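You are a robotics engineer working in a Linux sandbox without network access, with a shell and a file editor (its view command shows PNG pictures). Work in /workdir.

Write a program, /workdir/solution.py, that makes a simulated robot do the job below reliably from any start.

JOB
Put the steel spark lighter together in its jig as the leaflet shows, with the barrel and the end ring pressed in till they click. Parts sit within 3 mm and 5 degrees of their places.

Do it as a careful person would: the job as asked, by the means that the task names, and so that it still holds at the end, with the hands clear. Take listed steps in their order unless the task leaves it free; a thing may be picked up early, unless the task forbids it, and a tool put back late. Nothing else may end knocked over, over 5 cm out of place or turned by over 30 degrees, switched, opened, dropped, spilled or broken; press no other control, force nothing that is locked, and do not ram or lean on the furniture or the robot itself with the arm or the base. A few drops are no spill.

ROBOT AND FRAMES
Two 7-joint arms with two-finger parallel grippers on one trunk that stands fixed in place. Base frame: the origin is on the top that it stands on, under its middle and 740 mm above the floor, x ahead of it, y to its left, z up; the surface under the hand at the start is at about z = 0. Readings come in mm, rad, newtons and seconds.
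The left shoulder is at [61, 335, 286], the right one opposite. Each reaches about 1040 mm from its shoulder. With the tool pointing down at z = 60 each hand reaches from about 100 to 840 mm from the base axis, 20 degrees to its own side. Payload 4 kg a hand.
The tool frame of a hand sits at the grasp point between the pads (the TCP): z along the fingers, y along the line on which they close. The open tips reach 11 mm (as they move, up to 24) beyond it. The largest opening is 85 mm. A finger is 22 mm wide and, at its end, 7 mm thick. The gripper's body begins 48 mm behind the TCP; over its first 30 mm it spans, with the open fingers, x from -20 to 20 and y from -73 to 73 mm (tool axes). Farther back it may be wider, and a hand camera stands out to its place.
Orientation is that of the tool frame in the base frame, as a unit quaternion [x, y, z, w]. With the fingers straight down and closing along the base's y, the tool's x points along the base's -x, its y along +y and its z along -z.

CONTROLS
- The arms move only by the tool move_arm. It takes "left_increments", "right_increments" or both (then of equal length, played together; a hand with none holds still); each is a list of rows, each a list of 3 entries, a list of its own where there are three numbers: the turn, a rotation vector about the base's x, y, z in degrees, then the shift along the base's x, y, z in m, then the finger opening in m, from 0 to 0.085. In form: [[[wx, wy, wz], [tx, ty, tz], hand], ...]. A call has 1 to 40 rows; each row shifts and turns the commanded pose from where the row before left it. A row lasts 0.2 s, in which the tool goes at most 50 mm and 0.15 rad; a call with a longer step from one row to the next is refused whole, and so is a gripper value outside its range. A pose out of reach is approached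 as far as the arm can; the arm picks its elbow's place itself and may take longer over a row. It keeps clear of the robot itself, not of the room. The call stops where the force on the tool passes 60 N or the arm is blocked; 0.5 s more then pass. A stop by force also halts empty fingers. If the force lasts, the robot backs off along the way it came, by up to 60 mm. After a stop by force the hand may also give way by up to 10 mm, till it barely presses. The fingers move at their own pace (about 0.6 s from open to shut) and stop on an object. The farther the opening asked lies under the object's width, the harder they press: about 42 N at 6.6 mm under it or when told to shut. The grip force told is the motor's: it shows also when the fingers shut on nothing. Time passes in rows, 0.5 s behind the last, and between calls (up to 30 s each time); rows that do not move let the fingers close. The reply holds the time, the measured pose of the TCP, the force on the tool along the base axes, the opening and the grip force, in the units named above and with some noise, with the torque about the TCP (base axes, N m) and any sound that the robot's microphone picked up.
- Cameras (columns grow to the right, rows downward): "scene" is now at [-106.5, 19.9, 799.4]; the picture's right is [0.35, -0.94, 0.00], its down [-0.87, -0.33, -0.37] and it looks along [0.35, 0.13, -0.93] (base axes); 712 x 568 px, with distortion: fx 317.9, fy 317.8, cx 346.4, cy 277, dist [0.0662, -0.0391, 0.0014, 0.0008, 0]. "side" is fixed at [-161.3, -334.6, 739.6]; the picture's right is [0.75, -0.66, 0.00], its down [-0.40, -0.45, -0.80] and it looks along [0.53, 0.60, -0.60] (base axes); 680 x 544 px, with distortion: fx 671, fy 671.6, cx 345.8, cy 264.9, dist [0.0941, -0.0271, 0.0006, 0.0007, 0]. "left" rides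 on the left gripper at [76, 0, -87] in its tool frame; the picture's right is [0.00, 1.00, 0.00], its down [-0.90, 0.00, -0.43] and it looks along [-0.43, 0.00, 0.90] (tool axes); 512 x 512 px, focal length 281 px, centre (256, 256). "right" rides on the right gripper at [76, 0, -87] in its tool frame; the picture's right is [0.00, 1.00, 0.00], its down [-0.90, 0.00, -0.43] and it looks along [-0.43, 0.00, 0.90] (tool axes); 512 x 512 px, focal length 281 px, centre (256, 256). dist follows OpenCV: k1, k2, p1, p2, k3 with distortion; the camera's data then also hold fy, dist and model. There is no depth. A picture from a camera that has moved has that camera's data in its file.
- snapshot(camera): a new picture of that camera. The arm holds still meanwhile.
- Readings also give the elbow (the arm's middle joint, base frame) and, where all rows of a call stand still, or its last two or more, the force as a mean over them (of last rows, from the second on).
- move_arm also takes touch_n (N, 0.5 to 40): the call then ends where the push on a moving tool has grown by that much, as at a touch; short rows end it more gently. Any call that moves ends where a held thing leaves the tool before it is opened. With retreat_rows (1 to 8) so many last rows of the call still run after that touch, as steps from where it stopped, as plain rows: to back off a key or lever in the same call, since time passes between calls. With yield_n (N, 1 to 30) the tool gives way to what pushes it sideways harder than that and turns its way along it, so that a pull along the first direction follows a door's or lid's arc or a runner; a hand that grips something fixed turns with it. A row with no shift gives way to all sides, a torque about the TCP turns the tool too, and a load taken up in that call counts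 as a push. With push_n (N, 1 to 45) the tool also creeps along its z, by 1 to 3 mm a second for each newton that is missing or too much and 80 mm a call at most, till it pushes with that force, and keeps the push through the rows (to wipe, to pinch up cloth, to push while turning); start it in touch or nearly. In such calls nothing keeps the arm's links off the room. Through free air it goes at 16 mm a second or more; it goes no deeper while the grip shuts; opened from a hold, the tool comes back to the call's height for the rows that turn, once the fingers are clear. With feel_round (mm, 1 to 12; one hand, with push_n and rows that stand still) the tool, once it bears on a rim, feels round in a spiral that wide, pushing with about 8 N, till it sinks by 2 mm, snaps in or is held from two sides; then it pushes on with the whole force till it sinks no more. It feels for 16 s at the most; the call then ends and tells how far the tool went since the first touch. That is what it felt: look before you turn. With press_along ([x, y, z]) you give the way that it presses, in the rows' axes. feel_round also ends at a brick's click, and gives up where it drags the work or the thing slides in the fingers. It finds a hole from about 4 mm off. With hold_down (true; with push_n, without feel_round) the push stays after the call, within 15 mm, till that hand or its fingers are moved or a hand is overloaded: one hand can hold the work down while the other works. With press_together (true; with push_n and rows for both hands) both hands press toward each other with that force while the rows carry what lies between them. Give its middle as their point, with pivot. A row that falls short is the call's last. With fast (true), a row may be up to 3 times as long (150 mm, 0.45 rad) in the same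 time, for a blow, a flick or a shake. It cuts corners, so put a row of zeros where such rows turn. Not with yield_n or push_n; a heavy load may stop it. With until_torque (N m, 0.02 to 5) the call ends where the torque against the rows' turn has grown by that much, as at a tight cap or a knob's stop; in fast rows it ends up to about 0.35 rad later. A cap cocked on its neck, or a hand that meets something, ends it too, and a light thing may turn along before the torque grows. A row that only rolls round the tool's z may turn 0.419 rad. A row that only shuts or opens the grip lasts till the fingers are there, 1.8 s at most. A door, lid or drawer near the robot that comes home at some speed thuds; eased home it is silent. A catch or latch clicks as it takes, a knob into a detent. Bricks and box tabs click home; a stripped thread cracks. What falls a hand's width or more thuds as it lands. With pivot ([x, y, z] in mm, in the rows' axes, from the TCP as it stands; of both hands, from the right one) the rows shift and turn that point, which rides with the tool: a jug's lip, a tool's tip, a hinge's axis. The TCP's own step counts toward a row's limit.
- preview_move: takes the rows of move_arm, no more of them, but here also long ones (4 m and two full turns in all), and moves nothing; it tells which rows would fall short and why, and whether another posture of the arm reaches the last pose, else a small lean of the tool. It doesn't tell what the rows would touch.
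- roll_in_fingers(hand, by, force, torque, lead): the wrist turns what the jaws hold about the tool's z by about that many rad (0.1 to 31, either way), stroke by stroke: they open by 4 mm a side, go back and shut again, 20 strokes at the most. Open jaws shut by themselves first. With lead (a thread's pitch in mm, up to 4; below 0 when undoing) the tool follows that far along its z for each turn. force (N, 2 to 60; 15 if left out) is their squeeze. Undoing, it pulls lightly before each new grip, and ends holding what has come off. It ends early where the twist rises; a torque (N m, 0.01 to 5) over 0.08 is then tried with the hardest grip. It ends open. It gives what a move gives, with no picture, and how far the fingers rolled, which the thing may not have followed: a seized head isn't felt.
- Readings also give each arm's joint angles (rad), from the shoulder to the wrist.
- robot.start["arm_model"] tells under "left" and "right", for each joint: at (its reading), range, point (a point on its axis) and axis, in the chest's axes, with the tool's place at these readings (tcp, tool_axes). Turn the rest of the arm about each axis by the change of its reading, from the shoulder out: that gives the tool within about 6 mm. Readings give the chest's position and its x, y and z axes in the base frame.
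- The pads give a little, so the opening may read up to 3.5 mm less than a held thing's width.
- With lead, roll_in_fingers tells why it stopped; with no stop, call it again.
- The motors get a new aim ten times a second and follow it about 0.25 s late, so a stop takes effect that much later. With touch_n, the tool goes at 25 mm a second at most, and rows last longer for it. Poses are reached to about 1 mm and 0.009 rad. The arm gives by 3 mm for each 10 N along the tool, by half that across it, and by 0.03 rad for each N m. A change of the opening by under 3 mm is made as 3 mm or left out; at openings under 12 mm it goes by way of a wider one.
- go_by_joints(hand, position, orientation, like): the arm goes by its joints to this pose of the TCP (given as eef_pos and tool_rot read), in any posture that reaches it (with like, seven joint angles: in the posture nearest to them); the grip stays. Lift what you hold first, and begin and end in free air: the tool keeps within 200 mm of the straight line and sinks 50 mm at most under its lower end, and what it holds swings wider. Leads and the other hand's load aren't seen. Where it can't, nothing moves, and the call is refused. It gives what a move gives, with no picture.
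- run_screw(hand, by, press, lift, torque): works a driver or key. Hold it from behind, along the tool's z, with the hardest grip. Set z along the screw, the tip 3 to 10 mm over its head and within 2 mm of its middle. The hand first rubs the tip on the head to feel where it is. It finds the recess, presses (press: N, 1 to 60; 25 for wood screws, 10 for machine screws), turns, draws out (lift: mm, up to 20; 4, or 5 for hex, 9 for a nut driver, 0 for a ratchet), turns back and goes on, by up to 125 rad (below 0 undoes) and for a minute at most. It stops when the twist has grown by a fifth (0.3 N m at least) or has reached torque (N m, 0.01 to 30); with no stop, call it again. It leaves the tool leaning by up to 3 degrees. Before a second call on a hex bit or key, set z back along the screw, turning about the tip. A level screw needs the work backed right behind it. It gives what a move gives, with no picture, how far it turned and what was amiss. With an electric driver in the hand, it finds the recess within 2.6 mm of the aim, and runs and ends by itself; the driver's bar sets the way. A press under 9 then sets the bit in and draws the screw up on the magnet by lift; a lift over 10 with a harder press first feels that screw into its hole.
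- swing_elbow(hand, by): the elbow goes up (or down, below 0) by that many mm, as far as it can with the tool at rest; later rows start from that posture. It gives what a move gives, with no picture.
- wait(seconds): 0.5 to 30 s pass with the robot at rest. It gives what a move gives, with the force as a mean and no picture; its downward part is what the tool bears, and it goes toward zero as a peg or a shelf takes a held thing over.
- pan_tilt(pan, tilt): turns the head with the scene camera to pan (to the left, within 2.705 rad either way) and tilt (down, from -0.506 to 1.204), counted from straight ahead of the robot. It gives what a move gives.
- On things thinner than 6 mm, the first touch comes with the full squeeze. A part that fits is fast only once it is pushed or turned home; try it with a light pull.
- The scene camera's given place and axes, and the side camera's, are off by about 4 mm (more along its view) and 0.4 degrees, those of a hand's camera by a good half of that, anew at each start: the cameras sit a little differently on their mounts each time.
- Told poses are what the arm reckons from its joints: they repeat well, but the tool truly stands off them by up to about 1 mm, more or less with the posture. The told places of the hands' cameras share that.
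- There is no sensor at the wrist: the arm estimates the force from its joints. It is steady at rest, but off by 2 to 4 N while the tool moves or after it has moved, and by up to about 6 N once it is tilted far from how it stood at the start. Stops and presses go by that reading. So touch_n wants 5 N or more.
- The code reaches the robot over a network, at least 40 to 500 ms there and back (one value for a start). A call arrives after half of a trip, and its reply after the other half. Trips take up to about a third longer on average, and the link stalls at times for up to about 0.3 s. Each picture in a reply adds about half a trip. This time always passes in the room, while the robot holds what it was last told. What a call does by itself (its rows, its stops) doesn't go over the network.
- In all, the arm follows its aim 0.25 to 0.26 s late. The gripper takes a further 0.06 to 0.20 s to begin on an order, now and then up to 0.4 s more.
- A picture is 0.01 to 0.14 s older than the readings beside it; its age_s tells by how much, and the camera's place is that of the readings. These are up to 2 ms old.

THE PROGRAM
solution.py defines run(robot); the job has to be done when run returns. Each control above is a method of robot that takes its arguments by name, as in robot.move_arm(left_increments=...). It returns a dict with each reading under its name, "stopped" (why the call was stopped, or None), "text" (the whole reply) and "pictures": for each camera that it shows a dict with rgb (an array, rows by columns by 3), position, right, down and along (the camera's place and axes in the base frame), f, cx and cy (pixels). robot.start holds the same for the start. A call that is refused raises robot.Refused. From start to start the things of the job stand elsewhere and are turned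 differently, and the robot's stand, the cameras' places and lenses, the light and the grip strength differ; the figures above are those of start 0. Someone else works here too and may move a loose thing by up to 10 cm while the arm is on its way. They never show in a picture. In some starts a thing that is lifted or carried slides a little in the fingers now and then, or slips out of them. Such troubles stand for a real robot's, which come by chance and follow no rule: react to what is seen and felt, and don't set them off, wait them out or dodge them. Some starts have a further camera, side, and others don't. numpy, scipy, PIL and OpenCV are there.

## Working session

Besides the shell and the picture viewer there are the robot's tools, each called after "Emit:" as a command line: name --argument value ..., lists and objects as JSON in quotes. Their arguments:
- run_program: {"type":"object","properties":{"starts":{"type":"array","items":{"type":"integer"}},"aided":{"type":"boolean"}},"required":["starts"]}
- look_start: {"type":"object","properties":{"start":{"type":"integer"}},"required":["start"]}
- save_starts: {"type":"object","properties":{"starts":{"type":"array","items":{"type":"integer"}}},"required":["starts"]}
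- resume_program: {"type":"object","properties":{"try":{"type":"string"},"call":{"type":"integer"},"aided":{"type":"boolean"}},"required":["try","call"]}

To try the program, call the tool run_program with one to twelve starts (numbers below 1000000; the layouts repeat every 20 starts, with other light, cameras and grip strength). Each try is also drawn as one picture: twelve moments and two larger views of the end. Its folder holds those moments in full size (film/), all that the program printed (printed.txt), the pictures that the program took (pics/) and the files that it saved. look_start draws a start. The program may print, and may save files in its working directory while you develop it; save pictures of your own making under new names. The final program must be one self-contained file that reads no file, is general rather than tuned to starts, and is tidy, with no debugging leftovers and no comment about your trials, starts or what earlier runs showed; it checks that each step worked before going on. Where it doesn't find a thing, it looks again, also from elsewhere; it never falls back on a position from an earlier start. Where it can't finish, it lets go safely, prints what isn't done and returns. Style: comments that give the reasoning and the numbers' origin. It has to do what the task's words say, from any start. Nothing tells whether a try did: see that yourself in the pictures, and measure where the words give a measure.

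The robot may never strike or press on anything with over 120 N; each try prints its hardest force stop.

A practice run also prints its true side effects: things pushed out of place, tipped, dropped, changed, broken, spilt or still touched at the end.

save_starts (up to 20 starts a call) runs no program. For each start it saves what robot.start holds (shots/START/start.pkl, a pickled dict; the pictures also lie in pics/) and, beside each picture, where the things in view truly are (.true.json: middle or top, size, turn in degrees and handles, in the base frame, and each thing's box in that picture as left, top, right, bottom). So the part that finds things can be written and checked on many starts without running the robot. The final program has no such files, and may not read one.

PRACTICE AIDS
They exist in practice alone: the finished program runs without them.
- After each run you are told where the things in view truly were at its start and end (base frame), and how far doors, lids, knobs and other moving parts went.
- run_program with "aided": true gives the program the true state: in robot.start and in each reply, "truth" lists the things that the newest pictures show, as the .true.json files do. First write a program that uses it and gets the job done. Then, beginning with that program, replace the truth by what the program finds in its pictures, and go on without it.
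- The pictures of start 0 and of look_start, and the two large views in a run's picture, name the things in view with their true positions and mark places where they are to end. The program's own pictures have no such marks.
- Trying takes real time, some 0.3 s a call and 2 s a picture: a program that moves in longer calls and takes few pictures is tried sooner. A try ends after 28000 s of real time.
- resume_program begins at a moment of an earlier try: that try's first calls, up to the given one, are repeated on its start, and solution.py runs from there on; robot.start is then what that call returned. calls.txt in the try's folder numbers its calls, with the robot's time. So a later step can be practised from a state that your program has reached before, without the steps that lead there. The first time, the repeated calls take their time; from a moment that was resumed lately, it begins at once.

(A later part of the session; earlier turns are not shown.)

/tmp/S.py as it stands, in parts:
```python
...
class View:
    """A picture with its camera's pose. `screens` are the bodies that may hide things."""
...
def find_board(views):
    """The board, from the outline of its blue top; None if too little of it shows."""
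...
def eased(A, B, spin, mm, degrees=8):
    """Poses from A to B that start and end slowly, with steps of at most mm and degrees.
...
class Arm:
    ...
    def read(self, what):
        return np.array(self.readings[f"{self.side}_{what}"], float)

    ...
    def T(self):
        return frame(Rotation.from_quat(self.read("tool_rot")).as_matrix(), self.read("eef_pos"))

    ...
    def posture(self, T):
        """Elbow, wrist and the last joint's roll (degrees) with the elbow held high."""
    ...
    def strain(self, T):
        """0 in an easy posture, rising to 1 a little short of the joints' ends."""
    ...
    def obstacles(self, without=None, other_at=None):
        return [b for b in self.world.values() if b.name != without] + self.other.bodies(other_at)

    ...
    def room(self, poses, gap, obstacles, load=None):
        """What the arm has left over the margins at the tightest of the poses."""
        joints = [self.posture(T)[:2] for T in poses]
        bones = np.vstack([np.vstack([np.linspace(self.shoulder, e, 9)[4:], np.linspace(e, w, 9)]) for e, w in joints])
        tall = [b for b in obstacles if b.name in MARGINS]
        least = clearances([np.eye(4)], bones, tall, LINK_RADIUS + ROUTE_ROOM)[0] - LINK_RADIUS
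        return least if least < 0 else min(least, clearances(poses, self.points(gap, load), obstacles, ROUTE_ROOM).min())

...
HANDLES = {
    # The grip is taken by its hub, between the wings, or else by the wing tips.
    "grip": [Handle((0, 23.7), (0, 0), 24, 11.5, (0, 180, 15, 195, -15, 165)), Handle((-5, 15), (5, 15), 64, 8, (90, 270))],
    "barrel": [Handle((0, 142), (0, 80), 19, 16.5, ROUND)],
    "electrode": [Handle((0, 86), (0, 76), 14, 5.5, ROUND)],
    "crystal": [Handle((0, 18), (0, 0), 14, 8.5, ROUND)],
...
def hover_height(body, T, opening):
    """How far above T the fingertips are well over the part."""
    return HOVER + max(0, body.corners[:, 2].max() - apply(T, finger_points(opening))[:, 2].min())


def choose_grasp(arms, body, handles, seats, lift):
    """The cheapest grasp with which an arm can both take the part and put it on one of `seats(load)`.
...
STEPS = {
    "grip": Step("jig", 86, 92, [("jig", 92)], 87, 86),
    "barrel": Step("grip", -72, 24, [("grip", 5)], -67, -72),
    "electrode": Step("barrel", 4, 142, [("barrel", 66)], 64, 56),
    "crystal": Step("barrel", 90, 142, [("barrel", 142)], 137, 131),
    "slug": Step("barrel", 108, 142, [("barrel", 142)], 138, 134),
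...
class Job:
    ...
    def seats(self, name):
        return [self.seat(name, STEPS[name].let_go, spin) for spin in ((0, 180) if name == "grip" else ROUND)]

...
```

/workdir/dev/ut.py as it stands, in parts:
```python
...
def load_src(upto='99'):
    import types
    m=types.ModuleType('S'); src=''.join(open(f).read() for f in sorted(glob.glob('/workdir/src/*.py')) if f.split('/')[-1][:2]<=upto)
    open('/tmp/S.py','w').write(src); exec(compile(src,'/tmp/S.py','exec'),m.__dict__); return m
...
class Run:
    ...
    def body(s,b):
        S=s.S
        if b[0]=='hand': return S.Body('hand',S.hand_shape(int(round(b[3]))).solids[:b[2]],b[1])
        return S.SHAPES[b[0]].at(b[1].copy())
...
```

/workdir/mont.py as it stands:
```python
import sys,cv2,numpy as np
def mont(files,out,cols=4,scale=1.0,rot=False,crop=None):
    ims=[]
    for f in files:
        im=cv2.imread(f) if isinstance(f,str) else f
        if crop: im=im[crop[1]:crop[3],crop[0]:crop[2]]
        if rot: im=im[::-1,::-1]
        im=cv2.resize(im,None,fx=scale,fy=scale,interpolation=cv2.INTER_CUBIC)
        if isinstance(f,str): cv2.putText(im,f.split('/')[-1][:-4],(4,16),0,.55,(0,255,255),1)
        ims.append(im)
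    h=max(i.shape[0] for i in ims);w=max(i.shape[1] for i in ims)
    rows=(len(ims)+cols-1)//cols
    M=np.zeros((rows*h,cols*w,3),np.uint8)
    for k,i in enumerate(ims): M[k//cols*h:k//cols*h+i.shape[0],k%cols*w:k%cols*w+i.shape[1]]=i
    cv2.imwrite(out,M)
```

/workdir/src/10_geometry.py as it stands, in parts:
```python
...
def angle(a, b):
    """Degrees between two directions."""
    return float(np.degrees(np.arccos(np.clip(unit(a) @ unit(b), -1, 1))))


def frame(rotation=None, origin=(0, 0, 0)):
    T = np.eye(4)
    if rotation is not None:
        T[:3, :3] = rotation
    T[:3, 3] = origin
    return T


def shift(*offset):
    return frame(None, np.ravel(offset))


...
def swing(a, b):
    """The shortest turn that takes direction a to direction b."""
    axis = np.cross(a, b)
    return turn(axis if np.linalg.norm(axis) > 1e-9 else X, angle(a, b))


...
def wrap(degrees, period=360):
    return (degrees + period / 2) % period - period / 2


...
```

```bash
cd /workdir && cat dev/rec.py dev/hooks.py dev/ut.py t9.py sc.py calls.py
```

```text
# ---- dev recorder ----
import pickle as _pk, traceback as _tb, time as _tm
np.set_printoptions(precision=2, suppress=True, linewidth=200)
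LOG = []
class _Rec:
    def __init__(s, r): s._r = r; s.start = r.start; s.Refused = r.Refused; s.n = 0; s.truth = {}; s.clock = 0; s.upd(r.start)
    def upd(s, rep):
        for o in rep.get('truth') or []: s.truth[o['name'].split()[-1]] = o
        s.clock = rep.get('clock', s.clock)
    def __getattr__(s, name):
        f = getattr(s._r, name)
        def g(**k):
            s.n += 1
            rep = f(**k); s.upd(rep)
            for c, p in (rep.get('pictures') or {}).items(): p['n'] = (s.n, c)
            LOG.append(('call', s.n, name, k, {a: b for a, b in rep.items() if a != 'pictures'}))
            odd = [l[:110] for l in rep['text'].split('\n') if l.startswith(('heard', 'stopped in')) or 'out of reach' in l]
            if odd: print('   #%d t=%.0f' % (s.n, s.clock), odd)
            return rep
        return g
_vinit = View.__init__
def _vi(self, picture, *a, **k):
    _vinit(self, picture, *a, **k); self.n = picture.get('n')
View.__init__ = _vi
def _b(b): return (b.name, b.T.copy(), len(b.solids), 2 * b.solids[0].low[1] if b.name == 'hand' else 0)
def _v(v): return dict(n=v.n, T=v.T.copy(), told=v.told, screens=[_b(b) for b in v.screens if b.name != 'link'])
_run = run
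def run(robot):
    global R
    R = _Rec(robot)
    for c, p in robot.start['pictures'].items(): p['n'] = (0, c)
    try: _run(R)
    except Exception: print(_tb.format_exc())
    print('END t=%.0f calls=%d cpu=%.0f' % (R.clock, R.n, _tm.process_time()))
    _pk.dump(LOG, open('log.pkl', 'wb'))
VERB = 1
VIEWS = []
def _wrap(cls, name, after):
    f = getattr(cls, name)
    def g(self, *a, **k):
        n = len(VIEWS); r = f(self, *a, **k); after(self, r, VIEWS[n:], *a, **k); return r
    setattr(cls, name, g)
def _say(*a):
    if VERB: print('#%d t%.0f' % (R.n, R.clock), *a)
def _log(job, tag, views):
    LOG.append(('scene', tag, R.n, [_v(v) for v in views], [_b(b) for b in job.world.values()], [_b(a.load.at(a.T @ a.load.T)) for a in job.arms if a.load], dict(R.truth)))
def _err(b):
    o = R.truth.get(b.name)
    return '' if not o else 'e%s/%d' % ((b.middle - o['centre']).round(1), o['tilt'])
_wrap(Arm, 'look', lambda s, r, v: VIEWS.append(r))
def _sight(job, r, views, arm, fresh=None, first=0):
    _log(job, 'sight', views)
    n = arm.load.name if arm.load else fresh or job.placed[-1]
    b = arm.load.at(arm.T @ arm.load.T) if arm.load else job.world.get(n)
    if b is None: return _say('sight', r)
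    ref = job.world['jig' if n == 'grip' else 'grip' if n == 'barrel' else 'barrel']
    at = ref.top if n != 'barrel' else ref.foot
    p = apply(b.T, (0, 0, 76 if n == 'electrode' else 0))
    if VERB > 1 or not arm.load: _say(' sight', n, 'h %.1f' % job.height(b), 'off', (p - at)[:2], 'tilt %.1f' % b.tilt, 'wing %.1f' % job.wing_error(b if n == 'grip' else job.world['grip']), 'sup', np.array(list(r.values())), _err(b))
_wrap(Job, 'sight', _sight)
_wrap(Job, 'inspect', lambda j, r, v, n: (_log(j, 'inspect ' + n, v[-2:]), _say('inspect', n, r.side, j.world[n].middle.round(0), 'tilt %.0f' % j.world[n].tilt, _err(j.world[n]))))
_wrap(Job, 'survey', lambda j, r, v, *a: (_log(j, 'survey', v), _say('survey', len(v), 'missing', [n for n in j.loose() if n not in j.world])))
_wrap(Job, 'pick', lambda j, r, v, g: (_log(j, 'pick', v), _say(' pick', g.arm.side, 'cost %.1f lean %.0f pitch %.0f gap %.1f' % (g.cost, angle(g.T[:3, 2], -Z), angle(g.load.axis, -Z), g.arm.read('finger_gap')))))
_wrap(Job, 'pass_gate', lambda j, r, v, arm, *a: _say(' gate', a, r, 'h %.1f' % j.height(arm.held), 'F', arm.read('force'), 'looks', len(v) // 2))
_wrap(Job, 'press_home', lambda j, r, v, n: _say(' press', n, j.readings['sounds']))
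_wrap(Job, 'look_into_barrel', lambda j, r, v, a, n: _log(j, 'installed ' + n, v[-1:]))
import glob,json,pickle,sys
import numpy as np,cv2
from mont import mont
np.set_printoptions(precision=2,suppress=True,linewidth=170)
def load_src(upto='99'):
    import types
    m=types.ModuleType('S'); src=''.join(open(f).read() for f in sorted(glob.glob('/workdir/src/*.py')) if f.split('/')[-1][:2]<=upto)
    open('/tmp/S.py','w').write(src); exec(compile(src,'/tmp/S.py','exec'),m.__dict__); return m
def pic(path):
    d=json.load(open(path[:-4]+'.json')); d['rgb']=cv2.imread(path)[:,:,::-1].copy(); return d
def overlay(S,view,bodies,tag='',size=420,margin=10,fixed=(),rot=True,plain=False,centre=None,half=None):
    P=np.vstack([view.project(b.skin(5)) for b in bodies]); c=(P.min(0)+P.max(0))/2; h=(P.max(0)-P.min(0)).max()/2+margin
    if centre is not None: c=np.array(centre,float)
    if half is not None: h=half
    s=size/(2*h); M=np.array([[s,0,size/2-s*c[0]],[0,s,size/2-s*c[1]]])
    if rot: M=-M+[[0,0,size],[0,0,size]]
    im=cv2.warpAffine(np.ascontiguousarray(view.rgb[:,:,::-1]),M,(size,size),flags=cv2.INTER_CUBIC)
    im=(255*(im.clip(0,255)/255)**0.7).astype(np.uint8)
    if not plain:
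      for b in bodies:
        t=S.Trace(view,b,[o for o in list(bodies)+list(fixed) if o is not b],2)
        if not t.count: continue
        m=t.match(np.zeros(t.count),.8).max(1)
        for p,w in zip(t.pixels@M[:,:2].T+M[:,2],m):
            cv2.circle(im,tuple(np.round(p*8).astype(int)),8,(0,255,0) if w>.35 else (255,0,255),-1,cv2.LINE_AA,3)
    cv2.putText(im,tag,(3,13),0,.45,(0,255,255),1)
    return im
class Run:
    def __init__(s,S,d):
        s.S=S; s.d=d if d.startswith('runs') else sorted(glob.glob(f'runs/*{d}'))[-1]; s.L=pickle.load(open(s.d+'/log.pkl','rb'))
        ns=[e[1] for e in s.L if e[0]=='call' and e[2]=='snapshot']
        fs=[f for f in sorted(glob.glob(s.d+'/pics/*.png'),key=lambda f:int(f.split('/')[-1].split('_')[0])) if '/000_' not in f]
        s.files=dict(zip(ns,fs)); s.truth=([e[1] for e in s.L if e[0]=='truth'] or [None])[-1]
    def file(s,n): return s.files[n[0]] if n[0] else f'{s.d}/pics/000_{n[1]}.png'
    def body(s,b):
        S=s.S
        if b[0]=='hand': return S.Body('hand',S.hand_shape(int(round(b[3]))).solids[:b[2]],b[1])
        return S.SHAPES[b[0]].at(b[1].copy())
    def view(s,v):
        V=s.S.View(pic(s.file(v['n'])),screens=[s.body(b) for b in v['screens']]); V.T=v['T'].copy(); V.n=v['n']; return V
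    def shots(s,tag,side=None): return [s.view(e[3]) for e in s.L if e[0]=='shot' and e[1]==tag and side in(None,e[2])]
def tomo(S,pairs,rs,zs,vis=True):
    """mean oriented edge strength on circles (r,z) of bodies; pairs=(view,body)"""
    a=np.linspace(0,2*np.pi,48,endpoint=False); Z,Rr,A=np.meshgrid(zs,rs,a,indexing='ij')
    P=np.stack([Rr*np.cos(A),Rr*np.sin(A),Z],-1).reshape(-1,3); Tn=np.stack([-np.sin(A),np.cos(A),0*A],-1).reshape(-1,3)
    acc=0
    for v,b in pairs:
        p=v.project(S.apply(b.T,P)); t=S.unit(v.project(S.apply(b.T,P+.1*Tn))-p)
        g=p.reshape(len(zs),-1,2); gx,gy=(S.sample(s,g).reshape(-1,3) for s in v.slopes); lev=S.sample(v.level,g).reshape(-1)
        ac=np.linalg.norm(-gx*t[:,1:]+gy*t[:,:1],axis=1)/lev; al=np.linalg.norm(gx*t[:,:1]+gy*t[:,1:],axis=1)/lev
        acc=acc+np.sqrt(np.maximum(ac-al,0)).reshape(len(zs),len(rs),-1).mean(2)
    return acc/len(pairs)
def tomoimg(S,pairs,name,rr,zr,step=.2,px=24):
    rs=np.arange(*rr,step); zs=np.arange(*zr,step); m=tomo(S,pairs,rs,zs)
    from scipy.ndimage import maximum_filter
    pk=np.argwhere((m==maximum_filter(m,7))&(m>m.min()+.3*(m.max()-m.min())))
    print(name,'peaks',[(round(float(rs[j]),1),round(float(zs[i]),1),round(float(m[i,j]),2)) for i,j in sorted(pk,key=lambda q:-m[q[0],q[1]])[:9]])
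    im=cv2.applyColorMap((255*(m-m.min())/(m.max()-m.min())).astype(np.uint8)[::-1],cv2.COLORMAP_INFERNO); im=cv2.resize(im,None,fx=px*step,fy=px*step,interpolation=cv2.INTER_CUBIC)
    for so in S.SHAPES[name].solids:
        if not so.y: cv2.polylines(im,[np.round(np.c_[(so.outline[:,0]-rs[0]+step/2)*px,(zs[-1]+step/2-so.outline[:,1])*px]).astype(np.int32)],True,(0,255,0),1)
    cv2.putText(im,name,(3,13),0,.45,(255,255,255),1); return im
def calibrated(S,R,side):
    J=np.array(R.truth['jig']['centre'])*[1,1,0]+[0,0,11]
    V=R.shots('calib',side)+R.shots('survey',side); jig=S.SHAPES['jig'].at(S.shift(J+[2,-2,0]))
    s=S.fit(V,[(jig,S.looseness((5,5,.1),.05))],[(V,S.looseness((2,2,3),.3))],width=8)
    return S.inv(V[0].told)@V[0].T,jig,V,s[0],J
DATA=sorted(glob.glob('runs/009*')+glob.glob('runs/010*'))
from dev.ut import *
import time,sys
S=load_src()
from tab import truth
from multiprocessing import Pool
KEY={'finger grip':'grip','long electrode':'electrode','piezo crystal':'crystal','striker slug':'slug','push plunger':'plunger','steel barrel':'barrel','end ring':'ring'}
class Rb: pass
def setup(i):
    t=truth(i); r=Rb(); r.start=pickle.load(open(f'shots/{i}/start.pkl','rb')); J=S.Job(r); w=J.world
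    j=np.array(t['upright jig']['centre'])*[1,1,0]
    w['jig']=S.SHAPES['jig'].at(S.shift(j+[0,0,11])); w['board']=S.SHAPES['board'].at(S.shift(j-[10,0,0]))
    o=t['spark lighter leaflet']; w['leaflet']=S.SHAPES['leaflet'].at(S.shift(np.array(o['centre'])*[1,1,0])@S.turn(S.Z,o['yaw']+90)@S.shift(-96.5,0,0)); w['wall']=S.SHAPES['wall'].at(w['leaflet'].T)
    for k,n in KEY.items():
        o=t[k]; c=np.array(o['centre'],float); R=S.turn(S.Z,o['yaw']); sh=S.SHAPES[n]
        if o['tilt']>5 and o['tilt']<175:
            if n=='plunger': R=S.turn(S.Y,o['tilt'])
            if n=='grip': R=S.turn(S.Z,o['yaw'])@S.turn(S.X,-90)@S.turn(S.Z,-11)
            if n=='ring':
                d=c-w['board'].foot; h=(0 if d[0]>0 else 180) if abs(d[0])>110 else (90 if d[1]>0 else 270)
                R=S.turn(S.Z,h)@S.turn(S.Y,o['tilt'])
        w[n]=sh.at(S.shift(c)@R@S.shift(0,0,-sh.high[2]/2))
    if i in(1,3,7,10): n='grip' if i<4 else 'plunger'; w[n].T=pickle.load(open(f'/tmp/pose{i}.pkl','rb')); w[n].T[2,3]-=w[n].corners[:,2].min()
    return J
def job(i):
    J=setup(i); w=J.world; out=f'{i}:'
    for n,st in S.STEPS.items():
        t=time.time(); b=w[n]
        try: arm,P=S.close_views(J.arms,b)
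        except S.Setback as e: out+=f'\n   {n} NOVIEW'; arm=J.arms[0]
        t1=time.time()
        A=[arm,arm.other]; H=S.HANDLES[n]
        g=S.choose_grasp(A,b,H,lambda l:J.seats(n),st.mouth+S.HOVER-st.let_go); mode=''
        if not g: sp=S.free_spots(w,n); g=S.choose_grasp(A,b,H,lambda l:S.rests(l,sp,False),40); mode='STAND '
        if not g: g=S.choose_grasp(A,b,H[-1:],lambda l:S.rests(l,sp,True),40); mode='LIE '
        if not g: out+=f'\n   {n} NONE {time.time()-t:.0f}s'
        elif g.cost>2.2 or mode or time.time()-t>4:
            out+=f'\n   {n} {mode}{g.arm.side}{"*" if g.arm is not arm else ""} cost {g.cost:.1f} lean {S.angle(g.T[:3,2],-S.Z):.0f} pitch {S.angle(g.load.axis,-S.Z):.0f} top {g.load.top-[0,0,S.fingertip(g.width)]} open {g.opening} strain {g.arm.strain(g.T):.2f} t {t1-t:.1f}+{time.time()-t1:.1f}'
        del w[n]
        if n not in S.HIDDEN: w[n]=S.SHAPES[n].at(J.seat(n,st.seat))
    return out
if __name__=='__main__':
    for o in Pool(2).map(job,list(map(int,sys.argv[1:]))): print(o)
"""sc.py RUN tagfilter [from to] : overlays of logged scenes"""
from dev.ut import *
import os
S=load_src(); R=Run(S,sys.argv[1]); lo,hi=(map(int,sys.argv[3:5]) if len(sys.argv)>3 else (0,9999))
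ims=[]; size=int(os.environ.get('SZ',300)); plain=os.environ.get('PLAIN')
for e in R.L:
    if e[0]!='scene' or not e[1].startswith(tuple(sys.argv[2].split(','))) or not lo<=e[2]<=hi: continue
    W={b[0]:R.body(b) for b in e[4]}; held=[R.body(b) for b in e[5]]
    for v in e[3]:
        V=R.view(v)
        if e[1]=='sight' or e[1].startswith('inst'):
            B=[b for n,b in W.items() if n in S.STEPS and np.linalg.norm((b.foot-W['jig'].foot)[:2])<10]
            c=max([b.top for b in B+[W['jig']]],key=lambda p:p[2])
            if held and held[0].name=='barrel' and held[0].foot[2]<80: c=held[0].top-[0,0,20]
            B=B+held+[W['jig']]; half=float(os.environ.get('HALF',38))*V.scale(c); c=V.project(c)
        elif e[1]=='survey': B=[b for n,b in W.items() if n in S.STEPS or n in('jig','board','leaflet')]; c=(256,256); half=256
        else:
            n=e[1].split()[-1] if e[1]!='pick' else held[0].name
            b=W.get(n) or held[0]; B=[b] if n in W else []; p=b.middle-([0,0,20] if e[1]=='pick' else 0); c=V.project(p); half=45*V.scale(p)
        ims.append(overlay(S,V,B or [W['jig']],'%s #%d'%(e[1],v['n'][0]),size,fixed=[W['board']] if e[1]!='survey' else [],centre=c,half=half,plain=plain,rot=True))
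mont(ims,'a.png',int(os.environ.get('COLS',6)))
from dev.ut import *
S=load_src(); R=Run(S,sys.argv[1]); lo,hi=int(sys.argv[2]),int(sys.argv[3]); last={}
for e in R.L:
    if e[0]!='call' or 'left_eef_pos' not in e[4]: continue
    rep=e[4]
    if lo<=e[1]<=hi:
        side=[s for s in('left','right') if s+'_increments' in e[3]]
        if side:
            s=side[0]; rows=e[3][s+'_increments']; d=np.sum([r[1] for r in rows],0)*1000; w=np.sum([r[0] for r in rows],0)
            p=np.array(rep[s+'_eef_pos']); p0=np.array(last[s+'_eef_pos'])
            print(e[1],'t%.1f'%rep['clock'],s[0],len(rows),'ask',d,'w',w.round(1),'err',p-p0-d,'p',p,'F',rep[s+'_force'],'gap',rep[s+'_finger_gap'],{k:v for k,v in e[3].items() if 'incr' not in k},'STOP' if rep['stopped'] else '')
        else: print(e[1],'t%.1f'%rep['clock'],e[2],e[3])
    last=rep
```

```bash
cd /workdir && for s in 54 29 40 37; do echo "=== $s"; cat runs/013_start$s/printed.txt | head -70; done
```

```text
=== 54
#30 t86 survey 2 missing []
#36 t103 inspect grip left [239. -11.  23.] tilt 0 e[0.1 0.5 0.1]/0
#42 t117  pick left cost 1.2 lean 10 pitch 10 gap 23.9
#51 t136  gate ('jig', 92) True h 86.5 F [0.8 0.1 2.5] looks 1
#55 t140  sight grip h 86.6 off [-0.01 -0.32] tilt 0.3 wing 0.4 sup [0.67 0.55] e[0.3 0.  0.5]/0
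#60 t152 inspect barrel left [367. 219.  82.] tilt 0 e[-0.3  0.7 -0.1]/0
#66 t167  pick left cost 0.1 lean 0 pitch 0 gap 18.4
#80 t199  gate ('grip', 5) True h -70.9 F [-1.4  1.4  3. ] looks 1
#84 t204  sight barrel h -70.1 off [0.37 0.37] tilt 0.2 wing 0.3 sup [0.62 0.57 0.61] e[ 0.4 -0.   1.4]/0
   #87 t=212 ['stopped in row 10 (left hand): the force on the tool changed by as much as was asked; the commanded pose now l']
   #88 t=215 ['heard: snap']
#92 t220  sight barrel h -71.1 off [-0.13  0.33] tilt 0.2 wing 0.7 sup [0.63 0.55 0.6 ] e[0.2 0.2 1.5]/0
#92 t220  press barrel ['heard: snap']
#97 t233 inspect electrode left [368. 279.  54.] tilt 0 e[ 0.2  0.9 -0.1]/1
#103 t246  pick left cost 1.2 lean 0 pitch 0 gap 14.0
#115 t270  gate ('barrel', 66) True h 64.3 F [-0.2  0.1  0.3] looks 2
#125 t296 inspect crystal right [202. 258.  20.] tilt 0 e[ 0.1 -1.   0.1]/0
Setback with the crystal: the right hand has no free way.
Setback with the crystal: the right hand has no free way.
Setback with the crystal: the right hand has no free way.
Setback with the crystal: the right hand has no free way.
Setback with the crystal: the right hand has no free way.
Setback with the crystal: the right hand has no free way.
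Not done: the crystal is not in its place
Traceback (most recent call last):
  File "solution.py", line 1639, in run
    try: _run(R)
         ~~~~^^^
  File "solution.py", line 1605, in run
    arm.park()
    ~~~~~~~~^^
  File "solution.py", line 893, in park
    self.travel(self.home)
    ~~~~~~~~~~~^^^^^^^^^^^
  File "solution.py", line 881, in travel
    arrived = self.play(self.route(goal))
                        ~~~~~~~~~~^^^^^^
  File "solution.py", line 876, in route
    raise NoWay(f"the {self.side} hand has no free way")
<run_path>.NoWay: the right hand has no free way

END t=315 calls=135 cpu=21
=== 29
#29 t82 survey 2 missing []
#34 t94 inspect grip right [243.  59.  24.] tilt 0 e[-0.2  0.7  0.6]/0
#40 t107  pick right cost 1.0 lean 0 pitch 0 gap 24.0
#50 t128  gate ('jig', 92) True h 86.7 F [ 0.4 -0.2  1.1] looks 1
#54 t132  sight grip h 86.5 off [0.38 0.05] tilt 0.2 wing -0.5 sup [0.66 0.56] e[0.4 0.5 0.4]/0
#59 t146 inspect barrel left [416.  68.  82.] tilt 0 e[-0.7 -0.1 -0.2]/0
#65 t161  pick left cost 0.0 lean 0 pitch 0 gap 18.8
#79 t194  gate ('grip', 5) True h -71.0 F [-0.5  1.4  3.5] looks 1
#83 t199  sight barrel h -70.1 off [ 0.13 -0.11] tilt 0.1 wing -0.6 sup [0.62 0.55 0.62] e[-0.6 -0.   1. ]/0
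   #86 t=208 ['stopped in row 11 (left hand): the force on the tool changed by as much as was asked; the commanded pose now l']
   #87 t=211 ['heard: snap']
#91 t215  sight barrel h -71.4 off [-0.28  0.25] tilt 0.2 wing -0.8 sup [0.62 0.56 0.59] e[-0.7  0.7  0.7]/0
#91 t215  press barrel ['heard: snap']
#96 t228 inspect electrode left [416. 128.  54.] tilt 2 e[-1.6 -0.5 -0.2]/1
#102 t241  pick left cost 0.7 lean 2 pitch 0 gap 14.0
#114 t265  gate ('barrel', 66) True h 64.3 F [0.5 0.3 1.4] looks 2
#125 t293 inspect crystal right [467.  54.  20.] tilt 0 e[ 0.   1.  -0.1]/0
#131 t306  pick right cost 0.4 lean 0 pitch 0 gap 14.0
#144 t331  gate ('barrel', 142) True h 136.0 F [0.3 0.1 0.4] looks 2
#153 t351 inspect slug right [ 438. -100.   18.] tilt 0 e[-0.3  0.7  0.2]/0
#160 t372  pick left cost 0.3 lean 0 pitch 0 gap 14.0
#173 t394  gate ('barrel', 142) True h 137.4 F [-0.6  2.  -0.6] looks 2
#183 t420 inspect plunger right [ 455. -166.   38.] tilt 0 e[0.  1.2 0.8]/0
Setback with the plunger: the left hand has no free way.
#190 t437 survey 2 missing []
#195 t450 inspect plunger right [ 455. -166.   38.] tilt 0 e[-0.   1.3  0.8]/0
Setback with the plunger: the left hand has no free way.
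#202 t468 survey 2 missing []
#207 t480 inspect plunger right [ 455. -166.   38.] tilt 0 e[0.1 1.2 0.5]/0
Setback with the plunger: the left hand has no free way.
#214 t498 survey 2 missing []
#220 t513 inspect plunger right [ 455. -166.   38.] tilt 0 e[0.  1.3 0.6]/0
Setback with the plunger: the left hand has no free way.
#227 t530 survey 2 missing []
#232 t543 inspect plunger right [ 455. -166.   38.] tilt 0 e[-0.   1.1  0.5]/0
#238 t558  pick right cost 0.4 lean 0 pitch 0 gap 10.8
   #239 t=560 ['stopped in row 7 (right hand): the held thing left the tool; the commanded pose is now the measured one']
Setback with the plunger: the right hand was stopped on its way (stopped in row 7 (right hand): the held thing left the tool; the commanded pose is now the measured one).
#246 t573 survey 2 missing []
#251 t586 inspect plunger right [ 455. -165.   37.] tilt 0 e[0.4 0.6 0.1]/0
Setback with the plunger: the left hand has no free way.
Not done: the plunger is not in its place
END t=592 calls=252 cpu=40
=== 40
#28 t77 survey 2 missing []
#33 t89 inspect grip left [256. 319.  23.] tilt 0 e[-0.  -0.5  0.2]/0
Setback with the grip: the right hand has no free way.
#40 t103 survey 2 missing []
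#45 t114 inspect grip left [256. 320.  23.] tilt 1 e[ 0.4 -0.4  0.5]/0
Setback with the grip: the right hand has no free way.
#52 t127 survey 2 missing []
#57 t138 inspect grip left [256. 320.  24.] tilt 1 e[ 0.2 -0.   0.5]/0
Setback with the grip: the right hand has no free way.
#64 t151 survey 2 missing []
#69 t161 inspect grip left [256. 320.  23.] tilt 1 e[ 0.2 -0.3  0.3]/0
Setback with the grip: the right hand has no free way.
#76 t175 survey 2 missing []
#81 t186 inspect grip left [256. 320.  23.] tilt 1 e[ 0.1 -0.2  0.2]/0
Setback with the grip: the right hand has no free way.
#88 t199 survey 2 missing []
#94 t212 inspect grip left [256. 320.  23.] tilt 1 e[-0.1 -0.2  0. ]/0
Setback with the grip: the right hand has no free way.
Not done: the grip is not in its place
END t=215 calls=95 cpu=18
=== 37
Not done: the board wasn't found
END t=21 calls=10 cpu=1
```

```bash
cd /workdir && cat >> dev/ut.py <<'EOF'
def state(S,R,n):
    """A Job as it stood after call n (world from the last scene logged)."""
    class Rb: pass
    r=Rb(); r.start={}
    for e in R.L:
        if e[0]=='call' and e[1]<=n: r.start.update(e[4])
    J=S.Job(r); sc=[e for e in R.L if e[0]=='scene' and e[2]<=n][-1]
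    for b in sc[4]: J.world[b[0]]=R.body(b)
    return J
def why(S,arm,goal):
    start=arm.aim; roll=arm.posture(start)[2]; joint=arm.sign*np.degrees(arm.read("joint angles")[6])
    swung=S.frame((S.swing(start[:3,2],goal[:3,2])@start)[:3,:3],goal[:3,3])
    spin=arm.posture(goal)[2]-(joint+S.wrap(roll-joint)+S.wrap(arm.posture(swung)[2]-roll))
    print('start',start[:3,3],'z',start[:3,2],'goal',goal[:3,3],'z',goal[:3,2],'spin %.0f roll %.0f joint %.0f -> %.0f'%(spin,roll,joint,arm.posture(goal)[2]))
    top=max(start[2,3],goal[2,3])
    for h in [None]+list(np.arange(top,max(top,420)+1,20)):
        A,B=(T if h is None else S.shift(0,0,h-T[2,3])@T for T in (start,goal)); ac=[A]+S.eased(A,B,spin,15)
        bad={b.name:round(float(arm.room(ac,85,[b],arm.load)),1) for b in arm.obstacles() if arm.room(ac,85,[b],arm.load)<11}
        st=[arm.strain(T) for T in ac]; i=int(np.argmax(st)); T=ac[i]; e,w,r=arm.posture(T)
        print(h,'strain %.2f at %d/%d span %.0f bend %.0f roll %.0f tw %.0f'%(st[i],i,len(ac),np.linalg.norm(w-arm.shoulder),S.angle(w-e,T[:3,2]),r,S.angle(np.cross(e-arm.shoulder,w-e),np.cross(w-e,T[:3,2]))),bad)
EOF
cat > t11.py <<'EOF'
from dev.ut import *
S=load_src()
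R=Run(S,'013_start54'); J=state(S,R,125); a=J.arms[1]; why(S,a,a.home); print(a.other.T[:3,3])
for d,n,name in (('013_start29',183,'plunger'),('013_start40',33,'grip')):
    R=Run(S,d); J=state(S,R,n); st=S.STEPS[name]; arm=J.arms[name=='plunger']
    g=S.choose_grasp([arm,arm.other],J.world[name],S.HANDLES[name],lambda l:J.seats(name),st.mouth+S.HOVER-st.let_go)
    J2=state(S,R,n+1); a=J2.arms[g.arm.side=='right']; print(g.arm.side,g.cost,a.other.T[:3,3])
    why(S,a,S.shift(0,0,S.hover_height(J.world[name],g.T,g.opening))@g.T)
EOF
OMP_NUM_THREADS=1 python t11.py; ls runs/013_start37/pics
```

```text
start [241.3 285.4 101. ] z [-0. -0. -1.] goal [ 340. -530.  335.] z [ 0.  0. -1.] spin -40 roll 113 joint 118 -> -36
None strain 0.23 at 0/61 span 655 bend 70 roll 113 tw 0 {'barrel': -0.2}
335.0 strain 1.78 at 0/59 span 736 bend 119 roll 113 tw 90 {'link': -19.2}
355.0 strain 1.91 at 1/59 span 742 bend 121 roll 113 tw 93 {'link': -26.2}
375.0 strain 2.05 at 2/59 span 744 bend 123 roll 112 tw 91 {'link': -29.1}
395.0 strain 2.20 at 3/59 span 744 bend 124 roll 111 tw 89 {'link': -27.5}
415.0 strain 2.36 at 4/59 span 745 bend 126 roll 110 tw 92 {'link': -21.7}
[339.5 529.8 334.7]
left 0.37908457210276547 [ 340.3 -530.1  334.9]
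start [339.6 529.5 334.4] z [-0.  0. -1.] goal [ 454.94 -165.81  107.85] z [ 0.  0. -1.] spin 45 roll 35 joint 39 -> -6
None strain 0.11 at 53/54 span 647 bend 69 roll -6 tw 0 {'barrel': 9.6}
334.4 strain 1.35 at 50/51 span 728 bend 110 roll -6 tw 0 {}
354.4 strain 1.90 at 50/51 span 738 bend 121 roll -6 tw 90 {}
374.4 strain 2.05 at 48/51 span 737 bend 123 roll -6 tw 91 {}
394.4 strain 2.21 at 47/51 span 738 bend 125 roll -6 tw 92 {}
414.4 strain 2.36 at 46/51 span 739 bend 126 roll -7 tw 87 {}
right 1.4856972060345872 [340.2 529.9 334.9]
start [ 339.7 -528.7  334. ] z [ 0. -0. -1.] goal [256.1  319.36  77.92] z [-0.01  0.   -1.  ] spin -69 roll -35 joint -39 -> 4
None strain 0.69 at 63/64 span 685 bend 74 roll 4 tw 0 {'jig': 6.7}
334.0 strain 1.94 at 60/61 span 766 bend 118 roll 4 tw 91 {}
354.0 strain 2.09 at 60/61 span 776 bend 119 roll 4 tw 89 {'link': 6.9}
374.0 strain 2.24 at 60/61 span 786 bend 120 roll 4 tw 88 {'link': 5.5}
394.0 strain 2.40 at 60/61 span 796 bend 121 roll 4 tw 89 {'link': 7.3}
414.0 strain 2.56 at 60/61 span 807 bend 123 roll 4 tw 92 {}
000_left.json
000_left.png
000_right.json
000_right.png
000_scene.json
000_scene.png
000_side.json
000_side.png
008_scene.json
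008_scene.png
010_scene.json
010_scene.png
012_scene.json
012_scene.png
```

```bash
cd /workdir && cat > t12.py <<'EOF'
from dev.ut import *
S=load_src()
ims=[]
for f in ('000','008','010','012'):
    v=S.View(pic(f'runs/013_start37/pics/{f}_scene.png')); print(S.find_board([v]))
    ims+= [v.rgb[:,:,::-1].astype(np.uint8), cv2.cvtColor((v.colours['blue']*255).astype(np.uint8),cv2.COLOR_GRAY2BGR)]
mont([cv2.resize(i,(445,355)) for i in ims],'a.png',4)
EOF
python t12.py
```

```text
None
None
None
None
```

View /workdir/a.png

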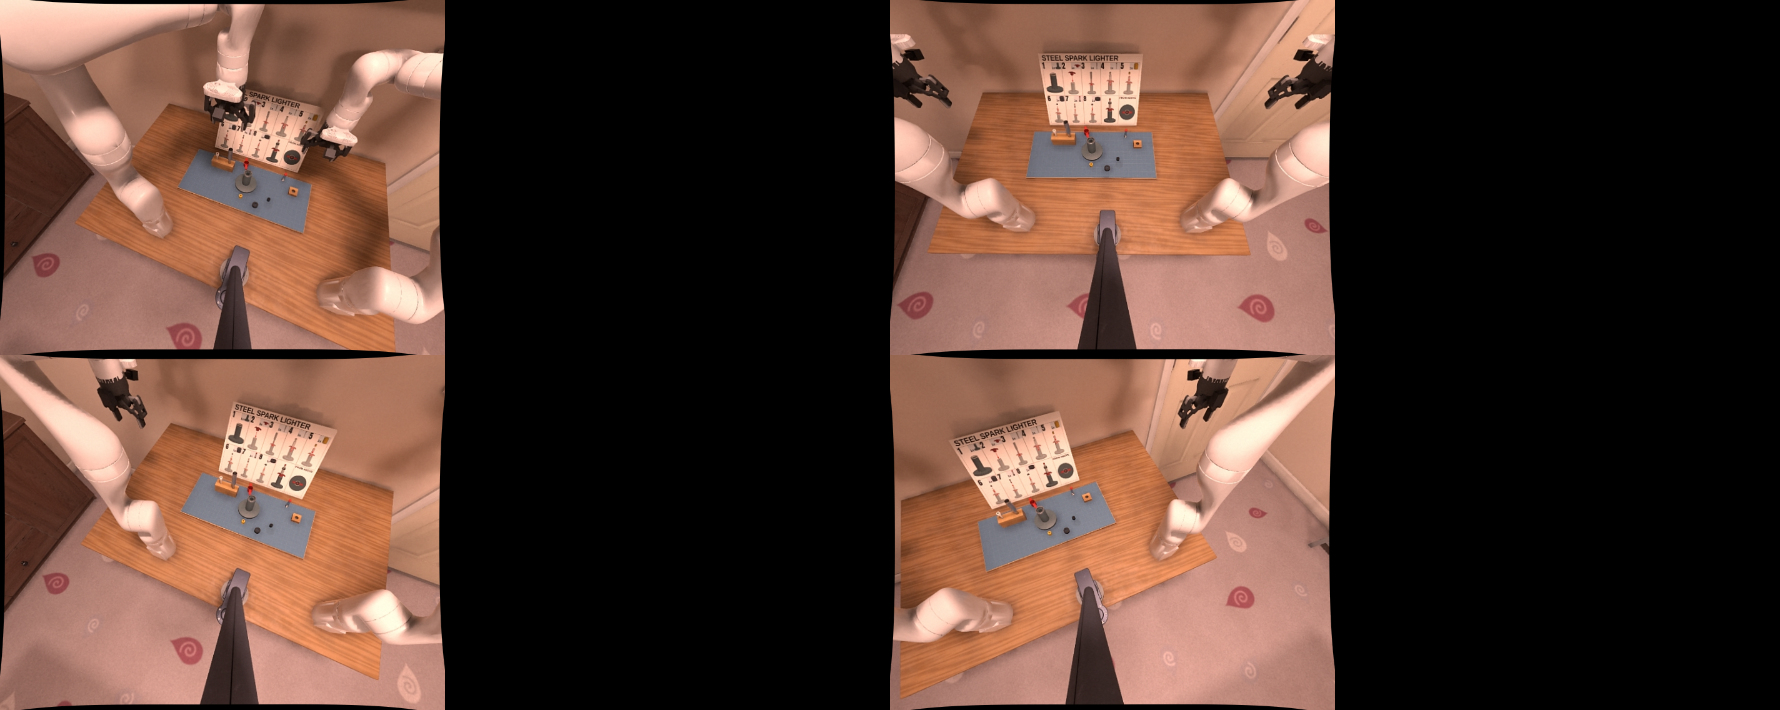

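Emit:
save_starts --starts '[1000,1001,1002,1003,1004,1005,1006,1007,1008,1009,1010,1011,1012,1013,1014,1015,1016,1017,1018,1019]'

```text
shots/1000: start.pkl, pics/000_scene.true.json, pics/000_right.true.json, pics/000_left.true.json, pics/000_side.true.json
shots/1001: start.pkl, pics/000_scene.true.json, pics/000_right.true.json, pics/000_left.true.json, pics/000_side.true.json
shots/1002: start.pkl, pics/000_scene.true.json, pics/000_right.true.json, pics/000_left.true.json, pics/000_side.true.json
shots/1003: start.pkl, pics/000_scene.true.json, pics/000_right.true.json, pics/000_left.true.json, pics/000_side.true.json
shots/1004: start.pkl, pics/000_scene.true.json, pics/000_right.true.json, pics/000_left.true.json, pics/000_side.true.json
shots/1005: start.pkl, pics/000_scene.true.json, pics/000_right.true.json, pics/000_left.true.json, pics/000_side.true.json
shots/1006: start.pkl, pics/000_scene.true.json, pics/000_right.true.json, pics/000_left.true.json, pics/000_side.true.json
shots/1007: start.pkl, pics/000_scene.true.json, pics/000_right.true.json, pics/000_left.true.json, pics/000_side.true.json
shots/1008: start.pkl, pics/000_scene.true.json, pics/000_right.true.json, pics/000_left.true.json, pics/000_side.true.json
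shots/1009: start.pkl, pics/000_scene.true.json, pics/000_right.true.json, pics/000_left.true.json, pics/000_side.true.json
shots/1010: start.pkl, pics/000_scene.true.json, pics/000_right.true.json, pics/000_left.true.json, pics/000_side.true.json
shots/1011: start.pkl, pics/000_scene.true.json, pics/000_right.true.json, pics/000_left.true.json, pics/000_side.true.json
shots/1012: start.pkl, pics/000_scene.true.json, pics/000_right.true.json, pics/000_left.true.json, pics/000_side.true.json
shots/1013: start.pkl, pics/000_scene.true.json, pics/000_right.true.json, pics/000_left.true.json, pics/000_side.true.json
shots/1014: start.pkl, pics/000_scene.true.json, pics/000_right.true.json, pics/000_left.true.json, pics/000_side.true.json
shots/1015: start.pkl, pics/000_scene.true.json, pics/000_right.true.json, pics/000_left.true.json, pics/000_side.true.json
shots/1016: start.pkl, pics/000_scene.true.json, pics/000_right.true.json, pics/000_left.true.json, pics/000_side.true.json
shots/1017: start.pkl, pics/000_scene.true.json, pics/000_right.true.json, pics/000_left.true.json, pics/000_side.true.json
shots/1018: start.pkl, pics/000_scene.true.json, pics/000_right.true.json, pics/000_left.true.json, pics/000_side.true.json
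shots/1019: start.pkl, pics/000_scene.true.json, pics/000_right.true.json, pics/000_left.true.json, pics/000_side.true.json
```

Emit:
save_starts --starts '[2000,2001,2002,2003,2004,2005,2006,2007,2008,2009,2010,2011,2012,2013,2014,2015,2016,2017,2018,2019]'

```text
shots/2000: start.pkl, pics/000_scene.true.json, pics/000_right.true.json, pics/000_left.true.json, pics/000_side.true.json
shots/2001: start.pkl, pics/000_scene.true.json, pics/000_right.true.json, pics/000_left.true.json, pics/000_side.true.json
shots/2002: start.pkl, pics/000_scene.true.json, pics/000_right.true.json, pics/000_left.true.json, pics/000_side.true.json
shots/2003: start.pkl, pics/000_scene.true.json, pics/000_right.true.json, pics/000_left.true.json, pics/000_side.true.json
shots/2004: start.pkl, pics/000_scene.true.json, pics/000_right.true.json, pics/000_left.true.json, pics/000_side.true.json
shots/2005: start.pkl, pics/000_scene.true.json, pics/000_right.true.json, pics/000_left.true.json, pics/000_side.true.json
shots/2006: start.pkl, pics/000_scene.true.json, pics/000_right.true.json, pics/000_left.true.json, pics/000_side.true.json
shots/2007: start.pkl, pics/000_scene.true.json, pics/000_right.true.json, pics/000_left.true.json, pics/000_side.true.json
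shots/2008: start.pkl, pics/000_scene.true.json, pics/000_right.true.json, pics/000_left.true.json, pics/000_side.true.json
shots/2009: start.pkl, pics/000_scene.true.json, pics/000_right.true.json, pics/000_left.true.json, pics/000_side.true.json
shots/2010: start.pkl, pics/000_scene.true.json, pics/000_right.true.json, pics/000_left.true.json, pics/000_side.true.json
shots/2011: start.pkl, pics/000_scene.true.json, pics/000_right.true.json, pics/000_left.true.json, pics/000_side.true.json
shots/2012: start.pkl, pics/000_scene.true.json, pics/000_right.true.json, pics/000_left.true.json, pics/000_side.true.json
shots/2013: start.pkl, pics/000_scene.true.json, pics/000_right.true.json, pics/000_left.true.json, pics/000_side.true.json
shots/2014: start.pkl, pics/000_scene.true.json, pics/000_right.true.json, pics/000_left.true.json, pics/000_side.true.json
shots/2015: start.pkl, pics/000_scene.true.json, pics/000_right.true.json, pics/000_left.true.json, pics/000_side.true.json
shots/2016: start.pkl, pics/000_scene.true.json, pics/000_right.true.json, pics/000_left.true.json, pics/000_side.true.json
shots/2017: start.pkl, pics/000_scene.true.json, pics/000_right.true.json, pics/000_left.true.json, pics/000_side.true.json
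shots/2018: start.pkl, pics/000_scene.true.json, pics/000_right.true.json, pics/000_left.true.json, pics/000_side.true.json
shots/2019: start.pkl, pics/000_scene.true.json, pics/000_right.true.json, pics/000_left.true.json, pics/000_side.true.json
```

Emit:
save_starts --starts '[3000,3001,3002,3003,3004,3005,3006,3007,3008,3009,3010,3011,3012,3013,3014,3015,3016,3017,3018,3019]'

```text
shots/3000: start.pkl, pics/000_scene.true.json, pics/000_right.true.json, pics/000_left.true.json, pics/000_side.true.json
shots/3001: start.pkl, pics/000_scene.true.json, pics/000_right.true.json, pics/000_left.true.json, pics/000_side.true.json
shots/3002: start.pkl, pics/000_scene.true.json, pics/000_right.true.json, pics/000_left.true.json, pics/000_side.true.json
shots/3003: start.pkl, pics/000_scene.true.json, pics/000_right.true.json, pics/000_left.true.json, pics/000_side.true.json
shots/3004: start.pkl, pics/000_scene.true.json, pics/000_right.true.json, pics/000_left.true.json, pics/000_side.true.json
shots/3005: start.pkl, pics/000_scene.true.json, pics/000_right.true.json, pics/000_left.true.json, pics/000_side.true.json
shots/3006: start.pkl, pics/000_scene.true.json, pics/000_right.true.json, pics/000_left.true.json, pics/000_side.true.json
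shots/3007: start.pkl, pics/000_scene.true.json, pics/000_right.true.json, pics/000_left.true.json, pics/000_side.true.json
shots/3008: start.pkl, pics/000_scene.true.json, pics/000_right.true.json, pics/000_left.true.json, pics/000_side.true.json
shots/3009: start.pkl, pics/000_scene.true.json, pics/000_right.true.json, pics/000_left.true.json, pics/000_side.true.json
shots/3010: start.pkl, pics/000_scene.true.json, pics/000_right.true.json, pics/000_left.true.json, pics/000_side.true.json
shots/3011: start.pkl, pics/000_scene.true.json, pics/000_right.true.json, pics/000_left.true.json, pics/000_side.true.json
shots/3012: start.pkl, pics/000_scene.true.json, pics/000_right.true.json, pics/000_left.true.json, pics/000_side.true.json
shots/3013: start.pkl, pics/000_scene.true.json, pics/000_right.true.json, pics/000_left.true.json, pics/000_side.true.json
shots/3014: start.pkl, pics/000_scene.true.json, pics/000_right.true.json, pics/000_left.true.json, pics/000_side.true.json
shots/3015: start.pkl, pics/000_scene.true.json, pics/000_right.true.json, pics/000_left.true.json, pics/000_side.true.json
shots/3016: start.pkl, pics/000_scene.true.json, pics/000_right.true.json, pics/000_left.true.json, pics/000_side.true.json
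shots/3017: start.pkl, pics/000_scene.true.json, pics/000_right.true.json, pics/000_left.true.json, pics/000_side.true.json
shots/3018: start.pkl, pics/000_scene.true.json, pics/000_right.true.json, pics/000_left.true.json, pics/000_side.true.json
shots/3019: start.pkl, pics/000_scene.true.json, pics/000_right.true.json, pics/000_left.true.json, pics/000_side.true.json
```

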